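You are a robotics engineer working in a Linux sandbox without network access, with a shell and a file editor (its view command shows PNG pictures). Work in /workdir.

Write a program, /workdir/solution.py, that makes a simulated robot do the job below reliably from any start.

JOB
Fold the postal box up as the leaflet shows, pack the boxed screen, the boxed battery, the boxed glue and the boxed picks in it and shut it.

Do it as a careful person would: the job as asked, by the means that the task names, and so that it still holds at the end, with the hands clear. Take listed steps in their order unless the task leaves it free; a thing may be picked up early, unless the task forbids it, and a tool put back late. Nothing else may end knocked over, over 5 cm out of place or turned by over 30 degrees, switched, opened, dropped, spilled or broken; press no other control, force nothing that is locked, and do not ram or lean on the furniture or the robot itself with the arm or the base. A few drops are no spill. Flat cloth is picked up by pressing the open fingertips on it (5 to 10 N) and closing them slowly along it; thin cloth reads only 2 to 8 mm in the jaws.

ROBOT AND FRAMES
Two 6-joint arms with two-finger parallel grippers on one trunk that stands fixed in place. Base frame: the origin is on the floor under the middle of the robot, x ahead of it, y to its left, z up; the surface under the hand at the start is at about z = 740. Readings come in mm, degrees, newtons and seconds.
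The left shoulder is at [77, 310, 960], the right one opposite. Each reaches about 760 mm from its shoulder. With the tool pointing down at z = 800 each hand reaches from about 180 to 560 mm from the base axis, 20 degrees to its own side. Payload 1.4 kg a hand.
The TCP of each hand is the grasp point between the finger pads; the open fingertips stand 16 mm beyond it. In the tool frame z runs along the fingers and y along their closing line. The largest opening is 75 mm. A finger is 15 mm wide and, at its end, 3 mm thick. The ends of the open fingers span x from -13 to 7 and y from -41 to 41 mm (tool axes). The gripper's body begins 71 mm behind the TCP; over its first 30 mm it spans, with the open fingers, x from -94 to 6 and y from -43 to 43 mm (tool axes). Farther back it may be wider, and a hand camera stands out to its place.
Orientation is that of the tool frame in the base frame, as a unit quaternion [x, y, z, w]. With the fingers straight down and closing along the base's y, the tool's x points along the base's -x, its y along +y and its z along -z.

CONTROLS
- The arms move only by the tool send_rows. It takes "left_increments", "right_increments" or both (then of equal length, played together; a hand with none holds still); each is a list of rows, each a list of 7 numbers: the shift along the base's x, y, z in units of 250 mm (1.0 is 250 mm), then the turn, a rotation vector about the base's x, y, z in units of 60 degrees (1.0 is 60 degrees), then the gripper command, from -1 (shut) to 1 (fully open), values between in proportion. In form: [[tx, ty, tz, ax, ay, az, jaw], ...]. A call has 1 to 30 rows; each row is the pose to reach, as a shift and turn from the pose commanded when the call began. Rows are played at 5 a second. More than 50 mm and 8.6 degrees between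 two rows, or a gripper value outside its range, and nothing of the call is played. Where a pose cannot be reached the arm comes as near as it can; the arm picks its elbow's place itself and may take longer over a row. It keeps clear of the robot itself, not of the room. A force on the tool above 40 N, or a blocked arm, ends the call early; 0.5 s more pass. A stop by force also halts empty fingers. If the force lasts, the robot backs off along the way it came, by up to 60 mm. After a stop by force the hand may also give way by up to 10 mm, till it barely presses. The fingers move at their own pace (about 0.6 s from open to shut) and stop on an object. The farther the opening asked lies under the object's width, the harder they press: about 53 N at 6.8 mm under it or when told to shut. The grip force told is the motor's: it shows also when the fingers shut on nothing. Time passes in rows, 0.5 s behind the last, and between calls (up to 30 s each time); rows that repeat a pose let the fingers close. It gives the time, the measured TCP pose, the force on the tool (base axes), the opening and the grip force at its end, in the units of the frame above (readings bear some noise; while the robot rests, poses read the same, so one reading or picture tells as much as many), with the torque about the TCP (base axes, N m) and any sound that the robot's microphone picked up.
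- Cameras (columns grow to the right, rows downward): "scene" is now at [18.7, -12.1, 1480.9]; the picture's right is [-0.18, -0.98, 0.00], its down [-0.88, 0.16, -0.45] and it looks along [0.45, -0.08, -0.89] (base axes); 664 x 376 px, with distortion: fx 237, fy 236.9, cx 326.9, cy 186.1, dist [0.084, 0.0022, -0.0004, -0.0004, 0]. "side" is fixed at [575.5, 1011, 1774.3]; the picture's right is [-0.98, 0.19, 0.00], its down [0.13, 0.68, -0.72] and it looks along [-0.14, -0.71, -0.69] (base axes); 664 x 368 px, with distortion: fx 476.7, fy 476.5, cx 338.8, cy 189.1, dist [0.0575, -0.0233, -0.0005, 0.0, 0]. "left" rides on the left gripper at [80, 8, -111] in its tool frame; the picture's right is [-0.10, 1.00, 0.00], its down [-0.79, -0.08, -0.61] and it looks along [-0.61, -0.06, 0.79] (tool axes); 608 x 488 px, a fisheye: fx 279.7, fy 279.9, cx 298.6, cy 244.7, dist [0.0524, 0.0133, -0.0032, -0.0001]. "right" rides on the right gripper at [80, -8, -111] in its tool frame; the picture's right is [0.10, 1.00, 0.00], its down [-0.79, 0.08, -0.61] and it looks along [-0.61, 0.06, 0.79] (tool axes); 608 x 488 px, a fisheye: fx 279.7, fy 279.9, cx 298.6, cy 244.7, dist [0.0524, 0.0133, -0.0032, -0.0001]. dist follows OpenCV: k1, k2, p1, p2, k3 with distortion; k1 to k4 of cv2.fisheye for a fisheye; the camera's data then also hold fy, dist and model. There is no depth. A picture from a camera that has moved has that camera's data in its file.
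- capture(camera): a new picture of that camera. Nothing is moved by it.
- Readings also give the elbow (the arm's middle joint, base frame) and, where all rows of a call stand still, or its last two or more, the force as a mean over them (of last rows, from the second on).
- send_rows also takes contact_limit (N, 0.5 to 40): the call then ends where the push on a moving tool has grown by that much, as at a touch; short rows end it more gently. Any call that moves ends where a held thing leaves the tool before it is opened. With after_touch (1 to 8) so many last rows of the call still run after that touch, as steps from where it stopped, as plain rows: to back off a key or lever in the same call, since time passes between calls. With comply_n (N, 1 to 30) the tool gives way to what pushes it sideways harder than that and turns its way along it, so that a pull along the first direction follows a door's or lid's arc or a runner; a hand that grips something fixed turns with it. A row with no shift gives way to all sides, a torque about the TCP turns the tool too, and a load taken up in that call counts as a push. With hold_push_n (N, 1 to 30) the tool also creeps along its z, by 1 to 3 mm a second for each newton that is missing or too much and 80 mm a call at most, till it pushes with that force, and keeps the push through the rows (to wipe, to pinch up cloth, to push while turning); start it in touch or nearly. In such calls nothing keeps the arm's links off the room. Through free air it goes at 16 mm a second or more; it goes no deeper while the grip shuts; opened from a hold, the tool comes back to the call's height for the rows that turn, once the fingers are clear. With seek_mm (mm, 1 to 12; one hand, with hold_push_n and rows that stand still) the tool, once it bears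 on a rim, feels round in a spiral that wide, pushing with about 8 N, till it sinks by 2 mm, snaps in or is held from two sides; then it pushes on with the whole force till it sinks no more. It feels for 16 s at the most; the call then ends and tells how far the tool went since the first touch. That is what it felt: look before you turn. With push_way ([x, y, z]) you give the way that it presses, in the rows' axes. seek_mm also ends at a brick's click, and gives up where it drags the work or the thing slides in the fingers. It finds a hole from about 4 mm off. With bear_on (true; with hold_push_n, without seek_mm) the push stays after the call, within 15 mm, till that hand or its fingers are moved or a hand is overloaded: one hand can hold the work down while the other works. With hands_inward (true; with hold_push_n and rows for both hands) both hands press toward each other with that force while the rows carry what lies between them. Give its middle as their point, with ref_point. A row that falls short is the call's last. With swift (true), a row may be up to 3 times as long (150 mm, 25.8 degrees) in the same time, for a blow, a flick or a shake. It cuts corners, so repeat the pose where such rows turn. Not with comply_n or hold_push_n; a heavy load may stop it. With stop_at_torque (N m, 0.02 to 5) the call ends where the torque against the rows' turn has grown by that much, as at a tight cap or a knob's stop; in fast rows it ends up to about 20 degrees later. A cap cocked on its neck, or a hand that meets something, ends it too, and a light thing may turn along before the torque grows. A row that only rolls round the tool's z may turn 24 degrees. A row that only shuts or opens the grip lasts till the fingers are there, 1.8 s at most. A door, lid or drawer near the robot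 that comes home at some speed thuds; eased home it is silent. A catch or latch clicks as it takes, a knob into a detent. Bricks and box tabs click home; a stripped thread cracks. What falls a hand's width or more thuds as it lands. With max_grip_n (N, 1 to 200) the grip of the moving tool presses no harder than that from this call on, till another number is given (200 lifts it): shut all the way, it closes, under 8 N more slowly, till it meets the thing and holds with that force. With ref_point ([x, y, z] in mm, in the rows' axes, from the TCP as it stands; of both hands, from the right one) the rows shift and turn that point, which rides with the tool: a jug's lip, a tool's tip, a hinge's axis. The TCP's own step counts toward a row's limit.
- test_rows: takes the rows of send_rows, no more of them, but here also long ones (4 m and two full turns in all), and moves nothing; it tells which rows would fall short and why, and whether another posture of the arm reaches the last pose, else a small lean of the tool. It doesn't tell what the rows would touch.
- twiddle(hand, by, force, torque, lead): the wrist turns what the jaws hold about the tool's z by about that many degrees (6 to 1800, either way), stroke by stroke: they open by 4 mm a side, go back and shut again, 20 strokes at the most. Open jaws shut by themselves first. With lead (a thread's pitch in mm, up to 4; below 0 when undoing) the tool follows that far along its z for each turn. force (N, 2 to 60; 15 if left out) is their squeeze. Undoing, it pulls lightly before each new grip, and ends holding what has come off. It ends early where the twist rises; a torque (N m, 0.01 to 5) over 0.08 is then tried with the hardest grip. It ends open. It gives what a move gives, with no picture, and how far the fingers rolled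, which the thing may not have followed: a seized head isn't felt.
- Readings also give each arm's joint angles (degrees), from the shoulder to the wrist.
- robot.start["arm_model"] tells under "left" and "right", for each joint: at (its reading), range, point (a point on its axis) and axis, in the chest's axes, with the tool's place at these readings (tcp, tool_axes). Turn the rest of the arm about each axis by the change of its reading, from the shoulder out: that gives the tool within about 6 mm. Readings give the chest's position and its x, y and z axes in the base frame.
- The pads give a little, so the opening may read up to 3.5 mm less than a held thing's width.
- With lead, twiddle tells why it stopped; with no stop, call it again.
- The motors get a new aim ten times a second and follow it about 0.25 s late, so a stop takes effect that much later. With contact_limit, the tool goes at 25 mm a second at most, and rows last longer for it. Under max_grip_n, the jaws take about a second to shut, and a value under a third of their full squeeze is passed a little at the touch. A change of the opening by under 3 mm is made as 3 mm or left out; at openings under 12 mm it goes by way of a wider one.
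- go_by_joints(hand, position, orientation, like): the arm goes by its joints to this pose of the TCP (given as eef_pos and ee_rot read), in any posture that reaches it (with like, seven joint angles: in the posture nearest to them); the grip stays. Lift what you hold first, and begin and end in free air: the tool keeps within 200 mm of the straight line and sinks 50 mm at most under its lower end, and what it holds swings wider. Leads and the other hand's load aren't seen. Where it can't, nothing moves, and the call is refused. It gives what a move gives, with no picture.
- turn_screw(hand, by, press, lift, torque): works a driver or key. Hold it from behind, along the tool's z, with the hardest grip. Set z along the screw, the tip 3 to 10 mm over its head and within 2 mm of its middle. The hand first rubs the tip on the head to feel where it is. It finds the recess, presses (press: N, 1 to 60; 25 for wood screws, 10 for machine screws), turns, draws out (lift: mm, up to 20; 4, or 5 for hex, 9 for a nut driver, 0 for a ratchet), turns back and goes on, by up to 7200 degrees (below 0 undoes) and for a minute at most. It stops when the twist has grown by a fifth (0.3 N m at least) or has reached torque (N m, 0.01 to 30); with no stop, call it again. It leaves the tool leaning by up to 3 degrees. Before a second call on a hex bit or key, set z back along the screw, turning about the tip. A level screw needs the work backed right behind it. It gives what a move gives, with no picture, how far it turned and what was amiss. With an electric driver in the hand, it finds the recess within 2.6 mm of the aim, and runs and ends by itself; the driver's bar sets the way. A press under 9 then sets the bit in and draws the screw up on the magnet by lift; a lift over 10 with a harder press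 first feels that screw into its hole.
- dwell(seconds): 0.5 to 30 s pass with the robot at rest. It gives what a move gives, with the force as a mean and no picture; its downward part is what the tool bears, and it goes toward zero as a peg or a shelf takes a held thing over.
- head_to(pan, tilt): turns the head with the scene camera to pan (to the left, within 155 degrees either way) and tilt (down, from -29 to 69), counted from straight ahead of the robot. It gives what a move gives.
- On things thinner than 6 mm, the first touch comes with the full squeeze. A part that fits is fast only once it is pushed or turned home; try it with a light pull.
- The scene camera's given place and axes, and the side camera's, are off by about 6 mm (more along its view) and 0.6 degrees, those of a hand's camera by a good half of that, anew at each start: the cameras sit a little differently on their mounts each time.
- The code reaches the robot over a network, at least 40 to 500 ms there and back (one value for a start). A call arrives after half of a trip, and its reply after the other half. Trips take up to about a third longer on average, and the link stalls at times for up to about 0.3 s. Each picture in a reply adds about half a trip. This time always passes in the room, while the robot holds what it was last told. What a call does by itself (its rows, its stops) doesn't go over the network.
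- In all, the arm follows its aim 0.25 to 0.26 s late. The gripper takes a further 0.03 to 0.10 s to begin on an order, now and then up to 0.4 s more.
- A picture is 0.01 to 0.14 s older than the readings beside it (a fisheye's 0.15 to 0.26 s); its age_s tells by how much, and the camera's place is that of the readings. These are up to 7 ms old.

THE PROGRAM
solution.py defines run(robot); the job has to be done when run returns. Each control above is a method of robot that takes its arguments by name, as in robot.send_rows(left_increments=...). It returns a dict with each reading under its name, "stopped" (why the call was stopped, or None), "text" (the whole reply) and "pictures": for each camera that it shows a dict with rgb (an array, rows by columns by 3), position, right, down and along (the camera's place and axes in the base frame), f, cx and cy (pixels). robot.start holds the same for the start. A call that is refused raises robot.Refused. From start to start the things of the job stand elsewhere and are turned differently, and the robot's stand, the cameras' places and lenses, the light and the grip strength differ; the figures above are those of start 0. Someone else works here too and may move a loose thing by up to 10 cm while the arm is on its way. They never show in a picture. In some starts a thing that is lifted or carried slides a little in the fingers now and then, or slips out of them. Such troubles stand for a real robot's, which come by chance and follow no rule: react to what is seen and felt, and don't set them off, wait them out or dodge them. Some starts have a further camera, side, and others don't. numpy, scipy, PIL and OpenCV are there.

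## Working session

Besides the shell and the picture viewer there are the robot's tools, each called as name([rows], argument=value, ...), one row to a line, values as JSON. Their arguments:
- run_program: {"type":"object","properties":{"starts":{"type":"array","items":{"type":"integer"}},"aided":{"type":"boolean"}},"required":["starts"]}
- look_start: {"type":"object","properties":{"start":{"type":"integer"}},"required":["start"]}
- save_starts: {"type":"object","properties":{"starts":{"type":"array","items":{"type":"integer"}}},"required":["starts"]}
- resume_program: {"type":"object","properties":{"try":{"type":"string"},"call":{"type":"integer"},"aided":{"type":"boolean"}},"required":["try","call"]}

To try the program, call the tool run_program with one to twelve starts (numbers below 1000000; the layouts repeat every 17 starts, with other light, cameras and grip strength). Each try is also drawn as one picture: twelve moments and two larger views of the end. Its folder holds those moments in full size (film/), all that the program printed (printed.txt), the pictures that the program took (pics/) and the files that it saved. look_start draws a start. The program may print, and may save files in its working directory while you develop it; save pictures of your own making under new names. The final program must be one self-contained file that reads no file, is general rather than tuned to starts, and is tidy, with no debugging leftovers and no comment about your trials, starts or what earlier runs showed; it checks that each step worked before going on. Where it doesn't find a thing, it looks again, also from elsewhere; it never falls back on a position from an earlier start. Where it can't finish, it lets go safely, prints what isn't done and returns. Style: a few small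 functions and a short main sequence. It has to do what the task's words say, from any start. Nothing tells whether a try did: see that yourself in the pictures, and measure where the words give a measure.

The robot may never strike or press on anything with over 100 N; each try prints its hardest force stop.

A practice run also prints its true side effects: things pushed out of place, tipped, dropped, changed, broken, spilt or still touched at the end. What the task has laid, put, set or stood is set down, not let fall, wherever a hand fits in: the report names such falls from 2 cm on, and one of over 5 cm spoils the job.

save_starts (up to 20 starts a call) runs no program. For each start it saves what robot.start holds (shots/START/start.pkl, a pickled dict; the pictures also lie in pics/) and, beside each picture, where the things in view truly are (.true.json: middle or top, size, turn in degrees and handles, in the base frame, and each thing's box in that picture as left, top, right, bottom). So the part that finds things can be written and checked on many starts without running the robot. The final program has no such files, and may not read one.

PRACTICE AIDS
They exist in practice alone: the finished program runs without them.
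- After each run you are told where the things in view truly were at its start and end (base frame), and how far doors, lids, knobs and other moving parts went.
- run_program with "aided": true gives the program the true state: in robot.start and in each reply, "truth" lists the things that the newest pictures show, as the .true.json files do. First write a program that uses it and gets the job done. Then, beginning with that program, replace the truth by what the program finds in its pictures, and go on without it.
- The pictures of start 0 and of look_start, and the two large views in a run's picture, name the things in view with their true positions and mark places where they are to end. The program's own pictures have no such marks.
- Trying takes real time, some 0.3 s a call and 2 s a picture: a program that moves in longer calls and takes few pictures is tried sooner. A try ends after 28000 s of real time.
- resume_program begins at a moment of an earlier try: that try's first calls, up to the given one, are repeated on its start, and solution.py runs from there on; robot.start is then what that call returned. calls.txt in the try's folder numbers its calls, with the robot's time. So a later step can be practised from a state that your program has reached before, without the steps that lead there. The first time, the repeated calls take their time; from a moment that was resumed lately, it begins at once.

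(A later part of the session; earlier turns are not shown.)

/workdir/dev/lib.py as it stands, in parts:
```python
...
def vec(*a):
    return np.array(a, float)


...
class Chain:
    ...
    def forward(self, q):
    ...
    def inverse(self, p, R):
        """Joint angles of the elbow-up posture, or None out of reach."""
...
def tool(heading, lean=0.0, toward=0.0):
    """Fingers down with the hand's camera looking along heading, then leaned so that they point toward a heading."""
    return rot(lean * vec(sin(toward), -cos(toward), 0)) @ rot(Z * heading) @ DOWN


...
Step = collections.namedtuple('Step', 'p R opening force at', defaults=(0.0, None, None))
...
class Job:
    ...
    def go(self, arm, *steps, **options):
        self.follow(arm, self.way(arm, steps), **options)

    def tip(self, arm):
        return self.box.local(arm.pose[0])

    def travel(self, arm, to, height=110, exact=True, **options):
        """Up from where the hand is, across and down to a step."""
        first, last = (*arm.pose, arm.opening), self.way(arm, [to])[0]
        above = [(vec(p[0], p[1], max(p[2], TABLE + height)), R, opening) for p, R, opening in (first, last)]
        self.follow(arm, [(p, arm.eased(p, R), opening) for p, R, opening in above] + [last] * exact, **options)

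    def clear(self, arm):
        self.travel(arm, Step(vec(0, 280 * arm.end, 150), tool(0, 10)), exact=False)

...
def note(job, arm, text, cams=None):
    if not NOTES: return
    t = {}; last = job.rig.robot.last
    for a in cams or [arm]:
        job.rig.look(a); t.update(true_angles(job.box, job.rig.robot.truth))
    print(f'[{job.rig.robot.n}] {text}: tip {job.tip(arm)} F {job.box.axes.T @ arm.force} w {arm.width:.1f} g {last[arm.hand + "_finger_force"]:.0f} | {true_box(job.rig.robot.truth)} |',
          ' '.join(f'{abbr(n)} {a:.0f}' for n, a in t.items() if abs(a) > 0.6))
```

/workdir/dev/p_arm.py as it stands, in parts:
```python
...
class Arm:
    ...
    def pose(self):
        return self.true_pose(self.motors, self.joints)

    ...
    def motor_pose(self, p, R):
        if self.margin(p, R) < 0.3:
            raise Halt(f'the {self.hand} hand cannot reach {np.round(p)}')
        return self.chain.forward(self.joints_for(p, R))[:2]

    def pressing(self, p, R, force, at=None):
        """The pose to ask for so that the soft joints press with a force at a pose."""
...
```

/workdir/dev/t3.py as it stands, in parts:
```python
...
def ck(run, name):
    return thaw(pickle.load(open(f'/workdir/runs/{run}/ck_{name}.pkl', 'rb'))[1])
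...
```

```bash
cd /workdir/dev; cat p_blank.py p_box.py p_see.py
```

```text
# ---------------------------------------------------------------- finding the blank

TABLE = 740.0
CARD = 3.0
# half of the flat blank's outline in its own frame: x across, y toward the lid, origin in the floor's middle
OUTLINE = np.array([
    (0, -182.5), (37, -182.5), (37, -185.5), (69, -185.5), (69, -182.5), (96, -182.5), (99.2, -129), (101, -129),
    (103, -138), (138, -138), (147.7, -119), (148.2, -79), (150, -79), (150, 78), (148.2, 78), (148.2, 115.5),
    (138.4, 134), (103, 134), (99, 135.5), (110, 140), (120.7, 150.2), (130, 164.5), (138.1, 182), (138.1, 262),
    (99, 276.8), (97, 283), (93.6, 283), (81.3, 324), (0, 324)])


def placed(points, spot):
    """Points of the box's frame in the base frame; spot is the floor's x, y and turn."""
    return points @ rot(Z * spot[2]).T + vec(spot[0], spot[1], TABLE)


def outline_samples(step=6.0):
    points, normals = [], []
    for a, b in zip(OUTLINE, OUTLINE[1:]):
        length = np.linalg.norm(b - a)
        t = (b - a) / length
        for d in np.arange(3, length - 2.9, step) if length > 10 else []:
            for s in (1, -1):
                points.append([s * (a[0] + t[0] * d), a[1] + t[1] * d, CARD])
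                normals.append([s * t[1], -t[0], 0])
    return np.array(points), np.array(normals)


def card_map(rgb, wood):
    """1 where the picture is bright and bluer than the table, 0 on the table."""
    rgb = rgb + 1
    tint = np.log(rgb[..., 2] / rgb[..., 0]) - np.log(wood[2] / wood[0])
    return np.clip((tint - 0.1) / 0.15, 0, 1) * (rgb[..., 2] > wood[2])


def search_blank(view):
    """The blank's rough spot and how well it matches."""
    res = 4.0
    x, y = np.arange(-60, 900, res), np.arange(-640, 640, res)
    top = view.from_above(x, y, TABLE + CARD)
    near = top[(x > 300) & (x < 600)].reshape(-1, 3) + 1
    warmth = near[:, 0] / near[:, 2] * (near[:, 1] > np.median(near[:, 1]) * 0.7)
    wood = np.median(near[warmth > np.percentile(warmth, 60)], 0)
    card = card_map(top, wood).astype(np.float32)
    shape = np.vstack([OUTLINE, OUTLINE[::-1] * [-1, 1]]) - [0, 70]
    best = (-1, None)
    for turn in range(0, 360, 4):
        inside = np.zeros((151, 151), np.uint8)
        corners = shape @ rot(Z * turn)[:2, :2].T / res + 75
        cv2.fillPoly(inside, [np.round(corners[:, ::-1]).astype(np.int32)], 1)
        rim = cv2.dilate(inside, np.ones((9, 9))) - inside
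        score = cv2.matchTemplate(card, (inside / inside.sum() - rim / rim.sum()).astype(np.float32), cv2.TM_CCORR)
        i, j = np.unravel_index(score.argmax(), score.shape)
        if score[i, j] > best[0]:
            best = score[i, j], vec(x[i + 75] + 70 * sin(turn), y[j + 75] - 70 * cos(turn), wrap(turn))
    return best


def edge_profiles(view, points, normals, tangents, reach, camera=None):
    """The drop in brightness along a line across each edge: the lines' pixels, their ways and the drops."""
    uv = view.project(points, camera)
    along = view.project(points + tangents, camera) - uv
    n = along[:, ::-1] * [-1, 1] / np.linalg.norm(along, axis=1)[:, None]
    n *= np.sign(((view.project(points + normals, camera) - uv) * n).sum(1))[:, None]
    line = (uv[:, None] + np.arange(-reach - 1, reach + 1.01, 0.5)[:, None] * n[:, None]).astype(np.float32)
    profile = cv2.remap(view.blue, line[..., 0], line[..., 1], cv2.INTER_LINEAR, borderValue=np.nan)
    return line[:, 1:-1], n, (profile[:, :-2] - profile[:, 2:]) / (profile[:, 1:-1] + 30)


def find_edges(*where):
    """Where the card's bright face ends near each outline point: the points found, their pixels and normals."""
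    line, n, drop = edge_profiles(*where)
    drop = np.nan_to_num(drop)
    i, k = np.arange(len(n)), drop[:, 1:-1].argmax(1) + 1
    a, b, c = drop[i, k - 1], drop[i, k], drop[i, k + 1]
    ok = (b > 0.03) & (a > 0) & (c > 0) & (b >= a) & (b >= c)
    shift = 0.25 * (a - c) / np.minimum(a - 2 * b + c, -1e-9)
    return ok, (line[i, k] + shift[:, None] * n)[ok], n[ok]


def match_outline(view, spot, reaches):
    """Fit the camera's place to the flat blank at spot; return the outline points seen, their pixels and normals."""
    points, normals = outline_samples()
    world, facing, x = placed(points, spot), normals @ rot(Z * spot[2]).T, np.zeros(6)
    camera = lambda x: (view.place + x[:3], rot(x[3:]) @ view.axes)
    for reach in reaches:
        ok, uv, n = find_edges(view, world, facing, np.cross(facing, Z), reach, camera(x))
        miss = lambda x: ((view.project(world[ok], camera(x)) - uv) * n).sum(1)
        x = least_squares(lambda x: np.r_[miss(x), x[:3] / 30, x[3:] / 6], x, loss='cauchy', f_scale=reach / 5).x
    good = np.abs(miss(x)) < 1.0
    return points[ok][good], uv[good], n[good]


def fit_spot(view, spot):
    points, uv, n = match_outline(view, spot, (6, 4, 3, 2))
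    return least_squares(lambda s: ((view.project(placed(points, s)) - uv) * n).sum(1), spot).x


def find_fingertips(views):
    """Pixels of the two fingertips in pictures that one camera took with its fingers open."""
    grey = np.max([v.rgb.astype(np.float32).mean(2) for v in views], 0)
    found = []
    for u0, v0 in ((226, 210), (372, 210)):
        patch = cv2.resize(grey[v0 - 30:v0 + 25, u0 - 28:u0 + 28], None, fx=4, fy=4, interpolation=cv2.INTER_CUBIC)
        labels = cv2.connectedComponents((patch < np.percentile(patch, [4, 55]).mean()).astype(np.uint8))[1]
        v, u = np.nonzero(labels == np.bincount(labels[-1][labels[-1] > 0], minlength=1).argmax())
        found.append((u0 - 28.4 + u[v <= v.min() + 8].mean() / 4, v0 - 30.5 + v.min() / 4))
    return np.array(found)


def calibrate(rig, spot, views):
    """Fit the errors of both arms and of the scene camera, and the blank's spot, to pictures of the blank."""
    opened = [[v for v in views if v.arm is arm and v.width > 70] for arm in rig.arms]
    tips = [(vs[0], find_fingertips(vs)) for vs in opened]
    x = prior = np.r_[Arm.PRIOR, Arm.PRIOR, np.zeros(6), spot]
    spread = np.r_[Arm.SPREAD, Arm.SPREAD, [7.0] * 3, [0.6] * 3, 30, 30, 10]
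    share = {rig.left: slice(0, 21), rig.right: slice(21, 42), None: slice(42, 48)}
    camera = functools.cache(lambda view, errors: view.camera(np.array(errors)))

    def edge_misses(x, view, points, uv, n):
        return ((view.project(placed(points, x[48:]), camera(view, tuple(x[share[view.arm]]))) - uv) * n).sum(1)

    def misses(x):
        out = [(x - prior) / spread]
        out += [edge_misses(x, *s) * w * np.sqrt((10 if s[0].arm else 60) / len(s[1])) for s, w in zip(seen, trust)]
        for v, uv in tips:
            p, R = v.arm.true_pose(v.motors, v.joints, x[share[v.arm]])
            ends = p + np.array([[5.5, -38.8, 0], [5.5, 38.8, 0]]) @ R.T
            out.append((v.project(ends, v.camera(x[share[v.arm]])) - uv).ravel() / 0.7)
        return np.concatenate(out)

    for reaches in ((26, 16, 8, 4, 3), (8, 4, 3), (4, 3)):
        seen = [(v, *match_outline(v, x[48:], reaches if v.arm else (5, 3, 2))) for v in views]
        seen = [s for s in seen if len(s[1]) > 50]
        trust = np.ones(len(seen))
        for _ in range(3):
            x = least_squares(misses, x, x_scale=spread, max_nfev=4).x
            scatter = np.array([np.sqrt(np.mean(edge_misses(x, *s) ** 2)) for s in seen])
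            trust = 1 / np.sqrt(1 + (scatter / 1.5) ** 4)
        rig.left.errors, rig.right.errors, rig.scene_errors = x[:21], x[21:42], x[42:48]
        for v in views:
            v.place, v.axes = v.camera(x[share[v.arm]])
    return x[48:], scatter


def tool(heading, lean=0.0, toward=0.0):
    """Fingers down with the hand's camera looking along heading, then leaned so that they point toward a heading."""
    return rot(lean * vec(sin(toward), -cos(toward), 0)) @ rot(Z * heading) @ DOWN


def parked(arm):
    return vec(270, 470 * arm.side, 990), tool(20 * arm.side)


def survey(rig, arm, spot):
    """Pictures of the blank by one hand's camera from several postures."""
    s, views = arm.side, []
    x = np.clip(spot[0] - 30, 330, 400)
    for dx, y, z, heading, lean, toward, opening in (
            (-80, 230, 900, -50, 10, -50, 75), (0, 60, 850, -130, 30, -40, 75), (60, -60, 840, -140, 15, -60, 75),
            (70, -40, 830, -30, 15, -20, 0), (-30, -60, 820, 40, 20, -90, 0), (-30, 70, 820, -10, 12, 170, 0),
            (-110, 60, 830, 0, 20, 0, 0), (90, 170, 840, -110, 20, -110, 75)):
        rig.move({arm: [(vec(x + dx, y * s, z), tool(heading * s, lean, toward * s), opening)]}, rest=2)
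        views.append(rig.look(arm))
    rig.move({arm: [(vec(300, 300 * s, 950), tool(0)), parked(arm)]})
    return views


def find_blank(rig):
    rig.move({arm: [parked(arm)] for arm in rig.arms})
    rig.take(rig.robot.head_to(pan=0, tilt=60))
    scene = rig.look()
    score, spot = search_blank(scene)
    spot = fit_spot(scene, spot)
    views = [scene] + survey(rig, rig.left, spot) + survey(rig, rig.right, spot)
    result = calibrate(rig, spot, views)
    print('blank', score, spot, result, '\n', rig.left.errors, '\n', rig.right.errors, '\n', rig.scene_errors)
    return result[0]


# ---------------------------------------------------------------- the box

def panels():
    """Each panel's parent, its outward way, its crease's distance from the floor's middle and its outline, lying flat."""
    whole = lambda half: [(-u, v) for u, v in half[::-1]] + half
    found = {'floor': (None, None, 0, whole([(101.3, -81.3), (101.3, 81.3)])),
             'front': ('floor', -Y, 81.3, whole([(101, -81.3), (101, -129)])),
             'top': ('front', -Y, 129, whole([(99.2, -129), (99, -136)])),
             'inner': ('top', -Y, 136, whole([(99, -136), (96, -182.5)])),
             'back': ('floor', Y, 81.3, whole([(101, 81.3), (101, 130)])),
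             'lid': ('back', Y, 130, whole([(97, 130), (97, 283)])),
             'flap': ('lid', Y, 283, whole([(93.6, 283), (81.3, 324)]))}
    for s, name in ((-1, 'near '), (1, 'far ')):
        own = lambda shape: [(s * u, v) for u, v in shape]
        found[name + 'side'] = 'floor', s * X, 101.3, own([(101.3, -79), (150, -79), (150, 78), (101.3, 78)])
        found[name + 'front ear'] = name + 'side', -Y, 79, own([(103, -79), (103, -138), (138, -138), (147.7, -119), (148.2, -79)])
        found[name + 'back ear'] = name + 'side', Y, 78, own([(103, 78), (103, 134), (138.4, 134), (148.2, 115.5), (148.2, 78)])
        found[name + 'wing'] = 'lid', s * X, 97, own([(97, 135.5), (110, 140), (120.7, 150.2), (130, 164.5), (138.1, 182), (138.1, 262), (97, 277.5)])
    return found


def borders(shape):
    """Starts, ends and outward normals of a convex outline's sides."""
    a = np.c_[shape, np.full(len(shape), CARD / 2)]
    b = np.roll(a, -1, 0)
    n = np.cross(b - a, Z) / np.linalg.norm(b - a, axis=1)[:, None]
    return a, b, n * np.sign(((a - a.mean(0)) * n).sum(1))[:, None]


def rim(name, step=5.0):
    """Points along a flat panel's outline, their outward normals, and whether they lie on a cut edge."""
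    points, normals = [], []
    for a, b, n in zip(*BORDERS[name]):
        length = np.linalg.norm(b - a)
        for d in np.arange(3, length - 2.9, step):
            points.append(a + (b - a) * d / length)
            normals.append(n)
    points, normals = np.array(points), np.array(normals)
    joined = [other for other in PANELS if PANELS[other][0] == name or other == PANELS[name][0]]
    return points, normals, ~np.any([covers(other, points + normals) for other in joined], 0)


def covers(name, points):
    a, _, n = BORDERS[name]
    return (points @ n.T <= (a * n).sum(1)).all(1)


PANELS = panels()
BORDERS = {name: borders(PANELS[name][3]) for name in PANELS}
RIMS = {name: rim(name) for name in PANELS}


class Box:
    """Where the box lies and how it is folded. Its frame has u away from the robot, v toward the lid and z up."""

    def __init__(self, spot):
        self.side = 1 if abs(spot[2]) > 90 else -1
        self.origin = vec(spot[0], spot[1], TABLE)
        self.axes = rot(Z * (spot[2] + 90 * (1 + self.side))) * [1, -self.side, 1]
        self.angles = dict.fromkeys(PANELS, 0.0)

    def at(self, p):
        return self.origin + np.asarray(p, float) @ self.axes.T

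    def pose(self, p, R):
        """A hand's pose in the box's frame as one in the base frame."""
        return self.at(p), self.axes @ R * [1, -self.side, 1]

    def local(self, p):
        return (p - self.origin) @ self.axes

    @property
    def turn(self):
        return angle(self.axes[1, 0], self.axes[0, 0])

    def folding(self, name):
        """Turn and shift that take a panel from the flat blank to its place in the box's frame."""
        parent, out, distance, _ = PANELS[name]
        if not parent:
            return np.eye(3), np.zeros(3)
        R, t = self.folding(parent)
        Q, crease = rot(np.cross(out, Z) * self.angles[name]), out * distance + Z * CARD / 2
        return R @ Q, t + R @ (crease - Q @ crease)

    def on(self, name, p):
        R, t = self.folding(name)
        return np.asarray(p, float) @ R.T + t

    def changed(self, shift=(0, 0, 0), turn=(0, 0, 0), angles=()):
        other = copy.copy(self)
        other.origin, other.axes = self.origin + shift, rot(turn) @ self.axes
        other.angles = {**self.angles, **dict(angles)}
        return other

    def nearest_card(self, eye, points):
        """How far short of each point the line of sight meets card; very negative if it never does."""
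        depth = np.full(len(points), -1e6)
        for name in PANELS:
            R, t = self.folding(name)
            e, p = (eye - t) @ R, (points - t) @ R
            s = (CARD / 2 - e[2]) / (p[:, 2] - e[2] + 1e-9)
            hit = covers(name, e + s[:, None] * (p - e)) & (s > 0)
            depth[hit] = np.maximum(depth, (1 - s) * np.linalg.norm(p - e, axis=1))[hit]
        return depth

    def edges(self, eye, names=PANELS):
        """Where a bright face is seen to end: per panel, the flat points, the ways across and the ways along."""
        eye, found = self.local(eye), {}
        for name in names:
            (R, t), (points, normals, cut) = self.folding(name), RIMS[name]
            rays = (eye - t) @ R - points
            rays /= np.linalg.norm(rays, axis=1)[:, None]
            facing = np.sign(rays[:, 2:]) * Z
            face = points + facing * CARD / 2
            probes = np.vstack([face - 2 * normals, face + 3 * normals, face + 9 * normals]) @ R.T + t
            inside, close, farther = self.nearest_card(eye, probes).reshape(3, -1)
            brown = cut & ((rays * normals).sum(1) > 0.3) & (close < -2)
            on_table = (np.maximum(close, farther) < -1e5) & (np.abs(rays[:, 2]) > 0.2)
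            seen = (brown | on_table) & (inside < 1)
            if seen.any():
                found[name] = np.stack([face, np.where(brown[:, None], -facing, normals), np.cross(normals, Z)])[:, seen]
        return found

    def placed(self, edges):
        """Edges in the base frame."""
        parts = [np.empty((3, 0, 3))]
        for name, flat in edges.items():
            R, t = self.folding(name)
            parts.append(flat @ R.T + [[t], [0 * t], [0 * t]])
        points, across, along = np.concatenate(parts, 1) @ self.axes.T
        return self.origin + points, across, along


# ---------------------------------------------------------------- seeing the box

def register(view, box, loose=(), reaches=(12, 7, 4, 3)):
    """Fit the box's pose and its loose creases to a picture; return the box and the share of its edges that fit."""
    spread = np.r_[8, 8, 1.2, 0.3, 0.3, 3, [12] * len(loose)]
    moved = lambda x: box.changed(x[:3], x[3:6], {name: box.angles[name] + a for name, a in zip(loose, x[6:])})
    x = np.zeros(len(spread))
    for reach in reaches:
        edges = moved(x).edges(view.place)
        ok, uv, n = find_edges(view, *moved(x).placed(edges), reach)
        if ok.sum() < 20:
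            return box, 0.0
        miss = lambda x: ((view.project(moved(x).placed(edges)[0][ok]) - uv) * n).sum(1)
        soft = lambda d, scale: np.sign(d) * scale * np.sqrt(np.log1p((d / scale) ** 2))
        x = least_squares(lambda x: np.r_[soft(miss(x), reach / 4) * 0.3, x / spread], x, x_scale=spread, max_nfev=6).x
    in_sight = np.isfinite(edge_profiles(view, *moved(x).placed(edges), 1)[2]).all(1)
    return moved(x), (np.abs(miss(x)) < 1.5).sum() / max(in_sight.sum(), 40)


def measure(view, box, name, low, high, step=2.0):
    """The angle of one crease at which the edges that it carries show best, and how well they show."""
    carried = {name}
    for other in PANELS:
        if PANELS[other][0] in carried:
            carried.add(other)
    angles, scores = np.arange(low, high + 0.1, step), []
    for a in angles:
        bent = box.changed(angles={name: a})
        edges = bent.edges(view.place, sorted(carried))
        drop = edge_profiles(view, *bent.placed(edges), 1)[2] if edges else np.empty((0, 1))
        drop = drop[np.isfinite(drop).all(1)].max(1)
        scores.append(np.clip(drop / 0.1, 0, 1).sum() / (len(drop) + 8))
    scores = cv2.GaussianBlur(np.array(scores)[None], (3, 1), 0.5)[0]
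    return angles[scores.argmax()], scores.max()
```

```bash
cd /workdir/dev; cat d_dev.py build.py e19.py e21.py vw.py off.py t3.py lg
```

```text
# ================================================================ development harness
import sys, pickle, base64, traceback, time
np.set_printoptions(precision=1, suppress=True, linewidth=220)
SHORT = {'back wall': 'B', 'lid': 'L', 'right lid wing': 'Wr', 'left lid wing': 'Wl', 'right back ear': 'EBr', 'left back ear': 'EBl', 'lid flap': 'FL',
         'right side': 'Sr', 'left side': 'Sl', 'front wall': 'F', 'right front ear': 'EFr', 'left front ear': 'EFl', 'wall top': 'T', 'inner wall': 'I'}

class Tap:
    """Counts and logs the calls."""
    def __init__(self, robot, n=0):
        self.r, self.n, self.start, self.Refused = robot, n, robot.start, robot.Refused
        self.views = []; self.truth = None; self.last = robot.start
    def __getattr__(self, name):
        def call(**kw):
            rep = getattr(self.r, name)(**kw); self.n += 1
            if name == 'capture': self.truth = rep.get('truth')
            elif name != 'test_rows':
                self.last = rep
                if rep.get('stopped'): print(f'   [{self.n}] stopped:', rep['stopped'][:40] if 'as was asked' in rep['stopped'] else rep['stopped'][:250])
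                for k in rep:
                    if k not in self.start and k not in ('truth', 'taken') and 'joints allow' not in k and 'mean force' not in k: print(f'   [{self.n}]', k, str(rep[k])[:250])
            return rep
        return call

def truth_line(truth):
    if not truth: return ''
    a = {SHORT[t['name'][11:]]: t['now'] for t in truth if 'now' in t}
    b = [f"box {t['centre']} {t['yaw']:.0f} t{t['tilt']:.0f}" for t in truth if t['name'] == 'postal box']
    return ' '.join(b) + ' ' + ' '.join(f'{k}={a[k]:.0f}' for k in sorted(a) if abs(a[k]) > 0.6)

_look = Rig.look
def look(self, arm=None):
    v = _look(self, arm)
    if isinstance(self.robot, Tap):
        ok, buf = cv2.imencode('.png', v.rgb)
        self.robot.views.append(dict(n=self.robot.n, hand=arm.hand if arm else None, png=buf.tobytes(), data={k: x for k, x in v.data.items() if k != 'rgb'},
                                 place=v.place, axes=v.axes, truth=self.robot.truth, read=self.robot.last and {k: x for k, x in self.robot.last.items() if k not in ('pictures', 'truth', 'text')},
                                 errors=[a.errors for a in self.arms] + [self.scene_errors]))
    return v
Rig.look = look

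def snap(rig, tag, *arms, side=False):
    """Pictures for the log, with the truth."""
    seen = {}
    if side:
        try: rig.robot.capture(camera='side'); seen.update({t['name']: t for t in rig.robot.truth or []})
        except rig.robot.Refused: pass
    for a in arms or [None]:
        rig.look(a); seen.update({t['name']: t for t in rig.robot.truth or []})
    print(f'[{rig.robot.n}] {tag}:', truth_line(list(seen.values())))
    return seen

def mark(rig, name, state):
    robot = rig.robot; rig.robot = None
    open(f'ck_{name}.pkl', 'wb').write(pickle.dumps((robot.n, freeze(state))))
    rig.robot = robot
    print(f'[{robot.n}] checkpoint {name}')

def freeze(o, memo=None):
    memo = {} if memo is None else memo
    if id(o) in memo: return memo[id(o)]
    if type(o).__name__ in ('Rig', 'Arm', 'Chain', 'Job', 'Box'):
        d = memo[id(o)] = {'__cls__': type(o).__name__}
        d.update({k: freeze(v, memo) for k, v in o.__dict__.items()}); return d
    if type(o).__name__ == 'View': return None
    if type(o).__name__ == 'Step': return {'__step__': tuple(o)}
    if isinstance(o, (list, tuple)): return type(o)(freeze(v, memo) for v in o)
    if isinstance(o, dict): return {k: freeze(v, memo) for k, v in o.items()}
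    return o

def thaw(o, memo=None):
    memo = {} if memo is None else memo
    if id(o) in memo: return memo[id(o)]
    if isinstance(o, dict) and '__step__' in o: return Step(*o['__step__'])
    if isinstance(o, dict) and '__cls__' in o:
        x = memo[id(o)] = object.__new__(globals()[o['__cls__']])
        x.__dict__.update({k: thaw(v, memo) for k, v in o.items() if k != '__cls__'}); return x
    if isinstance(o, (list, tuple)): return type(o)(thaw(v, memo) for v in o)
    if isinstance(o, dict): return {k: thaw(v, memo) for k, v in o.items()}
    return o

def run(robot):
    old = sys.stdout; sys.stdout = open('log.txt', 'w')
    n, state = (0, None) if not CHECKPOINT else pickle.loads(base64.b64decode(CHECKPOINT))
    tap = Tap(robot, n)
    try:
        main(tap, thaw(state))
    except Exception:
        traceback.print_exc(file=sys.stdout)
    finally:
        sys.stdout.close(); sys.stdout = old
        pickle.dump(tap.views, open('views.pkl', 'wb'))

def _box(lo, hi, n=(5, 5, 3)):
    return np.stack(np.meshgrid(*[np.linspace(a, b, k) for a, b, k in zip(lo, hi, n)]), -1).reshape(-1, 3)
def hand_cloud(opening):
    f = [(x, s * (opening / 2 + t), -d) for d, t, x0 in ((0, 1.5, -5), (20, 6, -22), (40, 16, -39), (62, 28, -57)) for x in (x0, (x0 + 6) / 2, 6) for s in (-1, 1)]
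    f = np.array(f, float); f[:, 1] = f[:, 1].clip(-55, 55)
    return np.vstack([f, _box((-94, -50, -117), (6, 50, -87), (7, 7, 3)), _box((-79, -35, -215), (-9, 35, -117), (4, 4, 6)), _box((68, -22, -148), (105, 22, -112), (3, 3, 3)), _box((6, -8, -130), (70, 8, -115), (4, 2, 2))])
def arm_cloud(arm, p, R, opening):
    """p, R: motor TCP pose."""
    q = arm.chain.inverse(p, R)
    if q is None: return p[None], -99
    pts = arm.chain.forward(q)[2]
    fore = pts[2] + np.linspace(0.3, 1, 6)[:, None] * (pts[3] - pts[2])
    fore = (fore[:, None] + 35 * np.vstack([np.eye(3), -np.eye(3)])).reshape(-1, 3)
    return np.vstack([hand_cloud(opening) @ R.T + p + R @ TIP, fore]), np.minimum(q - arm.chain.limits[:, 0], arm.chain.limits[:, 1] - q).min()
_play = Rig.play
def play(self, tracks, options):
    from scipy.spatial import cKDTree
    worst = [999, 999, 999]
    n = len(next(iter(tracks.values())))
    for k in sorted({*range(0, n, 2), n - 1}):
        cl = []
        for a in self.arms:
            c, m = arm_cloud(a, *(a.motor_pose(*tracks[a][k][:2]) if a in tracks else a.aim), a.opening); cl.append(c)
            if a in tracks:
                d = np.maximum(c - [150, 999, 855], [0, -999, 770] - c).clip(0)
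                worst[1], worst[2] = min(worst[1], np.linalg.norm(d, axis=1).min()), min(worst[2], m)
        worst[0] = min(worst[0], cKDTree(cl[0]).query(cl[1])[0].min())
    if worst[0] < 35 or worst[1] < 20 or worst[2] < 6: print(f'   [{self.robot.n + 1}] TIGHT hands {worst[0]:.0f} platform {worst[1]:.0f} joints {worst[2]:.0f}')
    return _play(self, tracks, options)
Rig.play = play


def local_names(box):
    n, f = ('r', 'l') if box.side > 0 else ('l', 'r')
    d = {'B': 'back', 'L': 'lid', 'FL': 'flap', 'F': 'front', 'T': 'top', 'I': 'inner'}
    for k, name in (('S', 'side'), ('EF', 'front ear'), ('EB', 'back ear'), ('W', 'wing')):
        d[k + n], d[k + f] = 'near ' + name, 'far ' + name
    return d
def true_angles(box, truth):
    names = local_names(box)
    return {names[SHORT[t['name'][11:]]]: t['now'] for t in truth or [] if 'now' in t}
def abbr(n): return ''.join(w[0] for w in n.split()).upper() if ' ' in n else n
def true_box(truth):
    return ' '.join(f"{t['centre'][0]:.0f},{t['centre'][1]:.0f},{t['centre'][2]:.0f} {t['yaw']:.0f} t{t['tilt']:.0f}" for t in truth or [] if t['name'] == 'postal box')
def report(job, view, box, share):
    t = true_angles(box, job.rig.robot.truth)
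    print(f'[{job.rig.robot.n}] look {box.origin} {box.turn:.1f} q{share:.2f} | {true_box(job.rig.robot.truth)} |',
          ' '.join(f"{abbr(n)} {a:.0f}/{t[n]:.0f}" if n in t else f'{abbr(n)} {a:.0f}' for n, a in box.angles.items() if abs(a) > 0.6 or abs(t.get(n, 0)) > 0.6))
NOTES = True
def note(job, arm, text, cams=None):
    if not NOTES: return
    t = {}; last = job.rig.robot.last
    for a in cams or [arm]:
        job.rig.look(a); t.update(true_angles(job.box, job.rig.robot.truth))
    print(f'[{job.rig.robot.n}] {text}: tip {job.tip(arm)} F {job.box.axes.T @ arm.force} w {arm.width:.1f} g {last[arm.hand + "_finger_force"]:.0f} | {true_box(job.rig.robot.truth)} |',
          ' '.join(f'{abbr(n)} {a:.0f}' for n, a in t.items() if abs(a) > 0.6))
#!/usr/bin/env python3
"""build.py exp.py [run_dir checkpoint_name] -> ../solution.py"""
import sys, base64, pickle, os
os.chdir('/workdir/dev')
parts = [p for p in open('PARTS').read().split()]
src = ''.join(open(p).read() for p in parts) + open('d_dev.py').read() + '\n' + open(sys.argv[1]).read()
ck = ''
if len(sys.argv) > 2:
    raw = open(f'/workdir/runs/{sys.argv[2]}/ck_{sys.argv[3]}.pkl', 'rb').read()
    ck = base64.b64encode(raw).decode(); print('resume try', sys.argv[2], 'call', pickle.loads(raw)[0])
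src += f'\nCHECKPOINT = {ck!r}\n'
compile(src, 'solution.py', 'exec')
open('/workdir/solution.py', 'w').write(src)
open('/workdir/dev/lib.py', 'w').write(''.join(open(p).read() for p in parts) + open('d_dev.py').read())
def main(robot, state):
    rig, spot = state; rig.robot = robot
    job = Job(rig, spot)
    job.clear(job.back); job.look(job.front)
    job.raise_side('far '); job.raise_side('near ')
    mark(rig, 'sides', job)
    job.fold_ears(job.front, job.back, 'front ear')
    job.fold_ears(job.back, job.front, 'back ear')
    job.clear(job.back)
    mark(rig, 'ears', job)
    job.lift_front()
    job.clear(job.front)
    job.hold(job.back, -25, 15)
    job.scoop(job.front, 'inner', -20, -182.5, 'front', dict(top=14, inner=6), 88)
    job.box.angles['front'] = 49
    mark(rig, 'held', job)
    job.roll_front()
    job.clear(job.front)
    job.release(job.back)
    snap(rig, 'end', None, side=True)
    mark(rig, 'front', job)
def main(robot, job):
    rig = job.rig; rig.robot = robot; rig.clicks = 0
    job.roll_front()
    job.clear(job.front)
    job.release(job.back)
    job.box.angles.update({'front': 90, 'top': 85, 'inner': 95, 'near side': 89, 'far side': 89, 'near front ear': 90, 'far front ear': 90})
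    job.look(job.front)
    job.clear(job.front)
    mark(rig, 'front', job)
    arm = job.back
    job.pinch_up(arm, vec(0, 274, CARD), Y, 50, tool(0, 20, 0), ((19, 14), (33, 10)))
    job.look(arm, 240, flap=(0, 40))
    job.clear(arm)
    job.hold(job.front, -25, -30, 15)
    job.scoop(arm, 'flap', -20, 324, 'back', dict(lid=10, flap=job.box.angles['flap']), 90)
    note(job, arm, 'up')
    mark(rig, 'back', job)
    job.box.angles['back'] = 47
    job.look(arm, 200, back=(20, 70), lid=(-10, 20))
#!/usr/bin/env python3
"""vw.py run cols scale [crop x0,y0,x1,y1|-] n1 n2 ... : pictures by call number (ranges a-b)"""
import sys, pickle, cv2, numpy as np, os, glob
run = sys.argv[1]
if run == '.': run = os.path.basename(max(glob.glob('/workdir/runs/*'), key=os.path.getmtime))
cols, sc, crop = int(sys.argv[2]), float(sys.argv[3]), sys.argv[4]
V = pickle.load(open(f'/workdir/runs/{run}/views.pkl', 'rb')); ims = []
for a in sys.argv[5:]:
    only = None
    if a[0] in 'slr': only, a = a[0], a[1:]
    lo, hi = (list(map(int, a.split('-'))) * 2)[:2]
    for e in V:
        if lo <= e['n'] <= hi and (not only or (e['hand'] or 's')[0] == only):
            im = cv2.imdecode(np.frombuffer(e['png'], np.uint8), 1)[:, :, ::-1]
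            if crop != '-': x0, y0, x1, y1 = map(int, crop.split(',')); im = im[y0:y1, x0:x1]
            s = sc
            if crop == '-' and not e['hand']: im = im[40:290, 180:490]; s = sc * 1.95
            im = cv2.resize(np.ascontiguousarray(im), None, fx=s, fy=s, interpolation=cv2.INTER_CUBIC if s > 1 else cv2.INTER_AREA)
            cv2.putText(im, f"{e['n']} {e['hand'] or ''}", (4, 16), 0, 0.55, (0, 0, 255), 2); ims.append(im)
H = max(i.shape[0] for i in ims); W = max(i.shape[1] for i in ims)
m = np.zeros((H*((len(ims)+cols-1)//cols), W*cols, 3), np.uint8)
for k, i in enumerate(ims): m[(k//cols)*H:(k//cols)*H+i.shape[0], (k%cols)*W:(k%cols)*W+i.shape[1]] = i
cv2.imwrite('/tmp/a.png', m); print(len(ims), m.shape)
from lib import *
import lib
def load(run):
    s = int(run.split('start')[1].split('_')[0]) % 17
    st = pickle.load(open(f'/workdir/shots/{s}/start.pkl', 'rb'))
    class R: start = st
    rig = Rig(R); out = []
    for e in pickle.load(open(f'/workdir/runs/{run}/views.pkl', 'rb')):
        if e['read']: rig.take(e['read'])
        rig.left.errors, rig.right.errors, rig.scene_errors = [np.r_[x, np.zeros(5)] if len(x) == 16 else x for x in e['errors']]
        pic = dict(e['data'], rgb=cv2.imdecode(np.frombuffer(e['png'], np.uint8), 1))
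        v = View(pic, rig, getattr(rig, e['hand']) if e['hand'] else None); v.n = e['n']; v.truth = e['truth']
        out.append(v)
    return rig, out
def tile(ims, cols, path='/tmp/a.png'):
    H = max(i.shape[0] for i in ims); W = max(i.shape[1] for i in ims)
    m = np.zeros((H*((len(ims)+cols-1)//cols), W*cols, 3), np.uint8)
    for k, i in enumerate(ims): m[(k//cols)*H:(k//cols)*H+i.shape[0], (k%cols)*W:(k%cols)*W+i.shape[1]] = i
    cv2.imwrite(path, m[:, :, ::-1])
def overlay(v, box, sc=1.0):
    im = cv2.resize(np.ascontiguousarray(v.rgb), None, fx=sc, fy=sc, interpolation=cv2.INTER_CUBIC)
    P = box.placed(box.edges(v.place))[0]
    for u in v.project(P): cv2.circle(im, tuple(np.round(((u + .5) * sc - .5) * 16).astype(int).tolist()), 14, (255, 0, 0), -1, cv2.LINE_AA, 4)
    cv2.putText(im, str(v.n), (4, 16), 0, 0.55, (255, 0, 0), 2)
    return im
from off import *
def ck(run, name):
    return thaw(pickle.load(open(f'/workdir/runs/{run}/ck_{name}.pkl', 'rb'))[1])
if __name__ == '__main__':
    rig, spot = ck('008_start3', 'cal'); job = Job(rig, spot); a = job.front
    for lean in (28, 15, 0):
      for f in (None, -22 * Z):
        R = rot(np.cross(-X, Z) * -3) @ tool(90, lean, 90)
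        p, Rw, o = job.way(a, [Step(vec(-135, -45, 5), R, 63, f)])[0]
        mp = a.motor_pose(p, Rw); c, m = arm_cloud(a, *mp, 63)
        d = np.linalg.norm(np.maximum(c - [150, 999, 855], [0, -999, 770] - c).clip(0), axis=1)
        print(lean, p, mp[0], a.joints_for(p, Rw), d.min(), d.argmin(), len(c), c[d.argmin()])
    print(a.errors)
#!/bin/bash
cd /workdir/runs; d=${1:-$(ls -dt * | head -1)}; echo $d; grep -v 'the force on the tool changed by' $d/log.txt | grep -v '^blank\|^ \[\|^    [~^]\|^Traceback\|in run$\|main(tap' | cut -c1-${W:-220}
```

```bash
cd /workdir/dev; ./lg 039_start3; ls /workdir/runs | tail -5; ls /workdir/runs/039_start3; ls /workdir/shots/3 /workdir/shots/3/pics; cat /workdir/shots/3/pics/*scene.true.json | head -c 5000
```

```text
039_start3
[175] raised: tip [-17.  -92.   58.8] F [-0.7 -0.9  1.2] w 45.0 g 0 | 388,12,741 -178 t0 | top 8 inner 15 front 89 NBE 88 NFE 89 NS 79 FFE 89 FBE 84 FS 86
[177] down 80: tip [-17.7 -76.   43. ] F [ 0.9  0.3 11.4] w 42.1 g 4 | 388,12,741 -178 t0 | top 35 inner 33 front 91 NFE 96 NBE 88 NS 79 FFE 102 FBE 84 FS 85
[179] down 120: tip [-17.6 -71.3  33.7] F [0.  0.9 8.3] w 32.5 g 3 | 388,12,741 -178 t0 | top 73 front 90 inner 37 NFE 95 NBE 88 NS 87 FFE 95 FBE 84 FS 87
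   [180] stopped: stopped in row 7 (left hand): the held thing left the tool; the commanded pose is now the measured one
   [180] stopped in row 7 (left hand) the held thing left the tool; the commanded pose is now the measured one
[182] down 150: tip [-17.4 -70.6  28.4] F [ 0.8 -3.2  8.7] w 22.2 g 6 | 388,12,741 -178 t0 | top 97 front 89 inner 46 NFE 90 NBE 88 NS 90 FFE 90 FBE 84 FS 90
[185] squeezed 30: tip [-16.9 -75.   12.9] F [-0.9 -5.8 -3. ] w 9.8 g 24 | 388,12,741 -178 t0 | inner 109 front 90 top 71 NFE 90 NBE 88 NS 88 FFE 90 FBE 84 FS 88
[188] pushed: tip [-17.6 -78.4   9. ] F [-0.1 -0.9 18.4] w 8.6 g 38 | 388,12,741 -178 t0 | inner 106 front 90 top 74 NFE 90 NBE 88 NS 88 FFE 90 FBE 84 FS 88
[190] squeezed 42: tip [-16.9 -75.6  12.1] F [-0.7 -4.4 -4.2] w 8.6 g 38 | 388,12,741 -178 t0 | inner 106 front 90 top 74 NFE 90 NBE 88 NS 89 FFE 90 FBE 84 FS 89
[193] pushed: tip [-19.4 -79.9   6.5] F [ 1.6 -0.1 25.8] w 8.6 g 39 | 388,12,741 -178 t0 | inner 101 front 90 top 79 NFE 90 NBE 88 NS 89 FFE 90 FBE 84 FS 89
[195] squeezed 50: tip [-16.9 -75.4  11.4] F [ 0.2 -4.2 -6.5] w 8.6 g 39 | 388,12,741 -178 t0 | inner 101 front 90 top 80 NFE 90 NBE 88 NS 89 FFE 90 FBE 84 FS 89
   [196] heard click, click
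[198] pushed: tip [-19.7 -80.2   4.5] F [ 1.8 -0.5 30. ] w 8.6 g 39 | 388,12,741 -178 t0 | front 90 inner 100 top 81 NFE 90 NBE 88 NS 89 FFE 90 FBE 84 FS 89
[200] opened: tip [-16.2 -76.1  68.2] F [-1.2 -0.5 -1.3] w 29.8 g 0 | 388,12,741 -178 t0 | top 80 inner 99 front 90 NBE 88 NS 89 NFE 90 FFE 90 FBE 84 FS 89
[203] ridge: tip [-17.8 -76.4  45. ] F [ 0.3 -0.7 28.2] w 0.0 g 43 | 388,12,741 -178 t0 | top 91 inner 88 front 90 NFE 90 NBE 88 NS 89 FFE 90 FBE 84 FS 89
[205] off: tip [-16.3 -74.9  63.4] F [ 0.9  0.7 -1. ] w 0.0 g 42 | 388,12,741 -178 t0 | top 92 inner 87 front 89 NBE 88 NS 90 NFE 90 FFE 90 FBE 84 FS 90
[210] look [383.1  15.7 739.4] 3.3 q0.98 | 389,12,742 -178 t0 | front 87/89 top 85/92 inner 95/87 NS 89 NFE 90/90 NBE 89 FS 90/90 FFE 90/90 FBE 85
[211] checkpoint front
   [213] stopped: stopped in row 8 (right hand): the force on the tool passed its limit at 46 N (the readings are from after the stop); the commanded pose is now the measured one
   [213] stops so far 1, the hardest at 46 N
   [213] stopped in row 8 (right hand) the force on the tool passed its limit at 46 N (the readings are from after the stop); the commanded pose is now the measured one
  File "solution.py", line 1095, in main
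    job.pinch_up(arm, vec(0, 274, CARD), Y, 50, tool(0, 20, 0), ((19, 14), (33, 10)))
  File "solution.py", line 772, in pinch_up
    self.go(arm, landed, step(-3, span, span, -22 * Z), step=8)
  File "solution.py", line 723, in go
    self.follow(arm, self.way(arm, steps), **options)
  File "solution.py", line 720, in follow
    raise Halt(f'the {arm.hand} hand was stopped: {stopped}')
<run_path>.Halt: the right hand was stopped: stopped in row 8 (right hand): the force on the tool passed its limit at 46 N (the readings are from after the stop); the commanded pose is now the measured one
035_start3
036_start3
037_start3
038_start3
039_start3
calls.txt
ck_front.pkl
film
film.png
log.txt
pics
printed.txt
solution.py
views.pkl
/workdir/shots/3:
pics
start.pkl

/workdir/shots/3/pics:
000_left.json
000_left.png
000_left.true.json
000_right.json
000_right.png
000_right.true.json
000_scene.json
000_scene.png
000_scene.true.json
000_side.json
000_side.png
000_side.true.json
{"time_s": 0.0, "things": [{"name": "postal box", "centre": [392.0, 3.0, 741.0], "size": [203.0, 163.0, 3.0], "yaw": -178.0, "tilt": 0, "foot_top_z": [740.0, 743.0], "box": [311, 153, 364, 213]}, {"name": "boxed screen", "centre": [368.0, 476.0, 749.0], "size": [59.0, 132.0, 18.0], "yaw": -108.0, "tilt": 0, "foot_top_z": [740.0, 758.0], "box": [167, 152, 212, 194]}, {"name": "postal box inside", "top": [392.0, 1.0, 743.0], "size": [176.0, 126.0], "yaw": -178.0}, {"name": "boxed battery", "centre": [463.0, 255.0, 749.0], "size": [52.0, 82.0, 18.0], "yaw": -101.0, "tilt": 0, "foot_top_z": [740.0, 758.0], "box": [253, 141, 278, 167]}, {"name": "boxed glue", "centre": [468.0, -470.0, 750.0], "size": [24.0, 100.0, 20.0], "yaw": 94.0, "tilt": 0, "foot_top_z": [740.0, 760.0], "box": [481, 156, 501, 188]}, {"name":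 "boxed picks", "centre": [319.0, -384.0, 748.0], "size": [45.0, 62.0, 17.0], "yaw": 47.0, "tilt": 0, "foot_top_z": [740.0, 757.0], "box": [453, 201, 482, 227]}, {"name": "postal box right back ear", "centre": [270.0, -106.0, 741.0], "handles": [[275.0, -127.0, 741.0]], "moves": "turns", "axis": [-1.0, -0.03, 0.0], "pivot": [268.0, -79.0, 741.0], "now": 0.0, "shut_open": [90.0, 0.0], "box": [363, 213, 382, 227]}, {"name": "postal box right lid wing", "centre": [283.0, -210.0, 741.0], "handles": [[270.0, -222.0, 741.0]], "moves": "turns", "axis": [-0.03, 1.0, 0.0], "pivot": [302.0, -206.0, 741.0], "now": 0.0, "shut_open": [90.0, 0.0], "box": [381, 212, 429, 228]}, {"name": "postal box back wall", "centre": [395.0, -103.0, 741.0], "moves": "turns", "axis": [-1.0, -0.03, 0.0], "pivot": [394.0, -78.0, 741.0], "now": -0.0, "shut_open": [90.0, 0.0], "box": [363, 156, 380, 213]}, {"name": "postal box lid", "centre": [399.0, -203.0, 741.0], "moves": "turns", "axis": [-1.0, -0.03, 0.0], "pivot": [396.0, -126.0, 741.0], "now": 0.0, "shut_open": [90.0, 0.0], "box": [378, 157, 432, 216]}, {"name": "postal box right side", "centre": [266.0, -1.0, 741.0], "moves": "turns", "axis": [-0.03, 1.0, 0.0], "pivot": [290.0, 0.0, 741.0], "now": 0.0, "shut_open": [90.0, 0.0], "box": [310, 208, 363, 227]}, {"name": "postal box lid flap", "centre": [402.0, -299.0, 741.0], "handles": [[402.0, -311.0, 741.0]], "moves": "turns", "axis": [-1.0, -0.03, 0.0], "pivot": [401.0, -279.0, 741.0], "now": 0.0, "shut_open": [90.0, 0.0], "box": [425, 161, 445, 214]}, {"name": "postal box left lid wing", "centre": [514.0, -202.0, 741.0], "handles": [[528.0, -213.0, 741.0]], "moves": "turns", "axis": [0.03, -1.0, 0.0], "pivot": [496.0, -200.0, 741.0], "now": 0.0, "shut_open": [90.0, 0.0], "box": [381, 148, 423, 160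]}, {"name": "postal box left back ear", "centre": [521.0, -98.0, 741.0], "handles": [[512.0, -118.0, 741.0]], "moves": "turns", "axis": [-1.0, -0.03, 0.0], "pivot": [520.0, -71.0, 741.0], "now": 0.0, "shut_open": [90.0, 0.0], "box": [363, 144, 380, 156]}, {"name": "postal box right front ear", "centre": [262.0, 106.0, 741.0], "handles": [[266.0, 129.0, 741.0]], "moves": "turns", "axis": [1.0, 0.03, 0.0], "pivot": [263.0, 77.0, 741.0], "now": -0.0, "shut_open": [90.0, 0.0], "box": [290, 208, 311, 223]}, {"name": "postal box left side", "centre": [517.0, 7.0, 741.0], "moves": "turns", "axis": [0.03, -1.0, 0.0], "pivot": [493.0, 7.0, 741.0], "now": 0.0, "shut_open": [90.0, 0.0], "box": [317, 141, 364, 155]}]}
```

View /workdir/start0/pics/000_side.png

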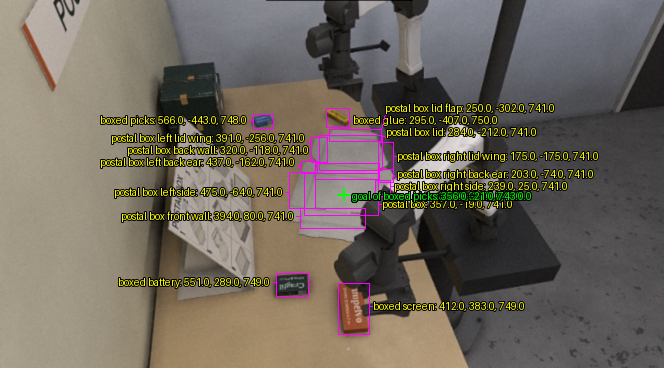

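```bash
cd /workdir/dev; tail -4 /workdir/runs/039_start3/calls.txt | cut -c1-600; cat > t4.py <<'E'
from t3 import *
job = ck('039_start3','front'); rig = job.rig
print(job.box.origin, job.box.turn, job.box.angles)
def K(arm,p,R):
    q = arm.chain.inverse(*arm.motor_pose(p,R)); points, axes = arm.chain.forward(q)[2:]
    give = 1/arm.STIFFNESS + np.radians(np.r_[0, arm.errors[6:10], 0])
    J = np.cross(axes, (p-points)/1000).T
    C = J@np.diag(give)@J.T*1000
    return q, C, np.linalg.inv(C)
np.set_printoptions(precision=2)
for arm, p, R in ((job.back, vec(0,300,3), tool(0,20,0)), (job.front, vec(0,-150,3), tool(0,20,0)), (job.front, vec(120,-45,3), tool(90,28,90)), (job.front, vec(-120,-45,3), tool(90,10,90)), (job.back, vec(-25,15,3), tool(0,35,-90))):
    P, Q = job.box.pose(p,R); q,C,k = K(arm,P,Q)
    print(arm.hand, P, q, '\nC z col', C[:,2], 'Kzz stuck', k[2,2], 'free', 1/C[2,2], arm.pressing(P,Q,-22*Z)[0]-P)
    print(arm.errors)
E
python3 t4.py; grep -h 'roll ' /workdir/runs/03[0-9]*/log.txt | cut -c1-150 | tail -12
```

```text
210 582.8 s capture
211 586.2 s send_rows
212 588.4 s send_rows
213 591.7 s send_rows
[383.1  15.7 740. ] 3.337936178445059 {'floor': 0.0, 'front': np.float64(87.37098573822634), 'top': np.float64(84.85278529924261), 'inner': np.float64(95.0), 'back': 0.0, 'lid': 0.0, 'flap': 0.0, 'near side': np.float64(88.55688434050842), 'near front ear': np.float64(90.0), 'near back ear': np.float64(88.91035538072299), 'near wing': 0.0, 'far side': np.float64(89.75578339827688), 'far front ear': np.float64(90.0), 'far back ear': np.float64(84.63012985354278), 'far wing': 0.0}
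right [ 400.55 -283.83  743.  ] [  2.17  28.12 126.8    6.95  90.11  -1.81] 
C z col [1.43 0.1  0.7 ] Kzz stuck 2.7796363064666187 free 1.4219127101323459 [-31.5   -2.9  -14.39]
[ 0.51 -0.21  0.53 -1.72 -0.56  1.31  0.05  0.05  0.46  0.62 -1.19 -0.93  1.71 -0.1  -0.06 -0.01 -3.79 -0.35 -1.44 -0.19 -1.23]
left [374.35 165.41 743.  ] [ 27.    25.71 128.52   4.18 100.42  28.49] 
C z col [ 1.61 -0.45  0.83] Kzz stuck 2.736020432036707 free 1.2109291352708755 [-35.58   9.31 -14.54]
[-1.14  0.12  0.12  3.81 -1.22 -0.66  0.05  0.05  0.56  0.58 -0.36  0.67 -4.47 -0.08  0.24 -0.11  9.28  1.87 -4.85  0.04 -1.01]
left [500.26  67.57 743.  ] [ 24.82  52.51  79.54  30.15  65.91 -59.24] 
C z col [ 1.49 -1.07  1.48] Kzz stuck 1.098632226726138 free 0.6758146386674329 [-33.5   22.65 -28.86]
[-1.14  0.12  0.12  3.81 -1.22 -0.66  0.05  0.05  0.56  0.58 -0.36  0.67 -4.47 -0.08  0.24 -0.11  9.28  1.87 -4.85  0.04 -1.01]
left [260.67  53.6  743.  ] [ 54.67  27.65 123.37  16.38  84.9  -31.96] 
C z col [ 0.67 -0.4   0.54] Kzz stuck 2.2791857165406677 free 1.8450685539155138 [-14.91   8.74 -10.6 ]
[-1.14  0.12  0.12  3.81 -1.22 -0.66  0.05  0.05  0.56  0.58 -0.36  0.67 -4.47 -0.08  0.24 -0.11  9.28  1.87 -4.85  0.04 -1.01]
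right [359.    -0.77 743.  ] [ 28.79  46.17 103.56  14.64  58.59  29.71] 
C z col [0.07 1.57 1.88] Kzz stuck 1.1135382942177923 free 0.5309228219195672 [ -1.38 -38.14 -36.8 ]
[ 0.51 -0.21  0.53 -1.72 -0.56  1.31  0.05  0.05  0.46  0.62 -1.19 -0.93  1.71 -0.1  -0.06 -0.01 -3.79 -0.35 -1.44 -0.19 -1.23]
[45] roll 19 w 50.2: tip [112.8 -43.5   2.9] F [ 3.6 -0.8 24.7] w 48.6 g 10 | 392,3,741 -178 t0 | FS 23
[50] roll 33 w 49.4: tip [114.8 -43.6   6. ] F [ 3.9  1.  22.1] w 43.7 g 10 | 396,4,742 -179 t0 | FS 43
[71] roll 19 w 50.9: tip [-123.8  -42.2    8.4] F [ 1.3 -0.2 25.4] w 48.8 g 10 | 392,5,741 -178 t0 | NS 23
[76] roll 33 w 47.0: tip [-124.5  -42.4   11.8] F [ 0.3 -1.2 24.2] w 43.8 g 10 | 389,6,742 -178 t0 | NS 43
[150] roll 30 w 53.0: tip [   1.3 -152.3   13. ] F [ 1.1 -2.1 25.8] w 48.5 g 14 | 389,8,742 -178 t0 | inner 19 top 16 NFE 87 FFE 87 NS 79 FS 86
[155] roll 36 w 50.7: tip [   2.9 -155.2   14.4] F [ 0.4 -2.2 27. ] w 47.5 g 10 | 388,12,741 -178 t0 | inner 31 top 16 FFE 86 NFE 87 FS 86 NS 79
```

```bash
cd /workdir/dev; cat > e22.py <<'E'
def main(robot, job):
    rig = job.rig; rig.robot = robot
    def probe(arm, p, R, opening=0):
        job.travel(arm, Step(p + 20 * Z, R, opening))
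        job.go(arm, Step(p + 5 * Z, R, opening), step=8, rest=3)
        print(arm.hand, p, 'air tip', job.tip(arm) - p, 'F', job.box.axes.T @ arm.force)
        for f in (0, 5, 10, 15, 20):
            job.go(arm, Step(p, R, opening, -f * Z), step=8, rest=3)
            print('   ', f, 'tip', job.tip(arm) - p, 'F', job.box.axes.T @ arm.force)
            if arm.force[2] > 26: break
        job.go(arm, Step(p, R, opening), Step(p + 20 * Z, R, opening), step=8)
    probe(job.back, vec(0, 274, 3), tool(0, 20, 0))
    note(job, job.back, 'x')
    probe(job.back, vec(0, 299, 3), tool(0, 20, 0), 55)
    probe(job.back, vec(0, 274, 3), tool(0, 0, 0))
    probe(job.back, vec(80, 225, 3), tool(0, 0, 0))
    probe(job.back, vec(-80, 225, 3), tool(0, 0, 0))
    probe(job.back, vec(0, 20, 3), tool(0, 0, 0))
    job.clear(job.back)
    probe(job.front, vec(0, 20, 3), tool(0, 0, 0))
    probe(job.front, vec(0, -200, 0), tool(0, 0, 0))
    probe(job.front, vec(0, -274, 0), tool(0, 20, 0))
E
python3 build.py e22.py 039_start3 front
```

```text
resume try 039_start3 call 211
```

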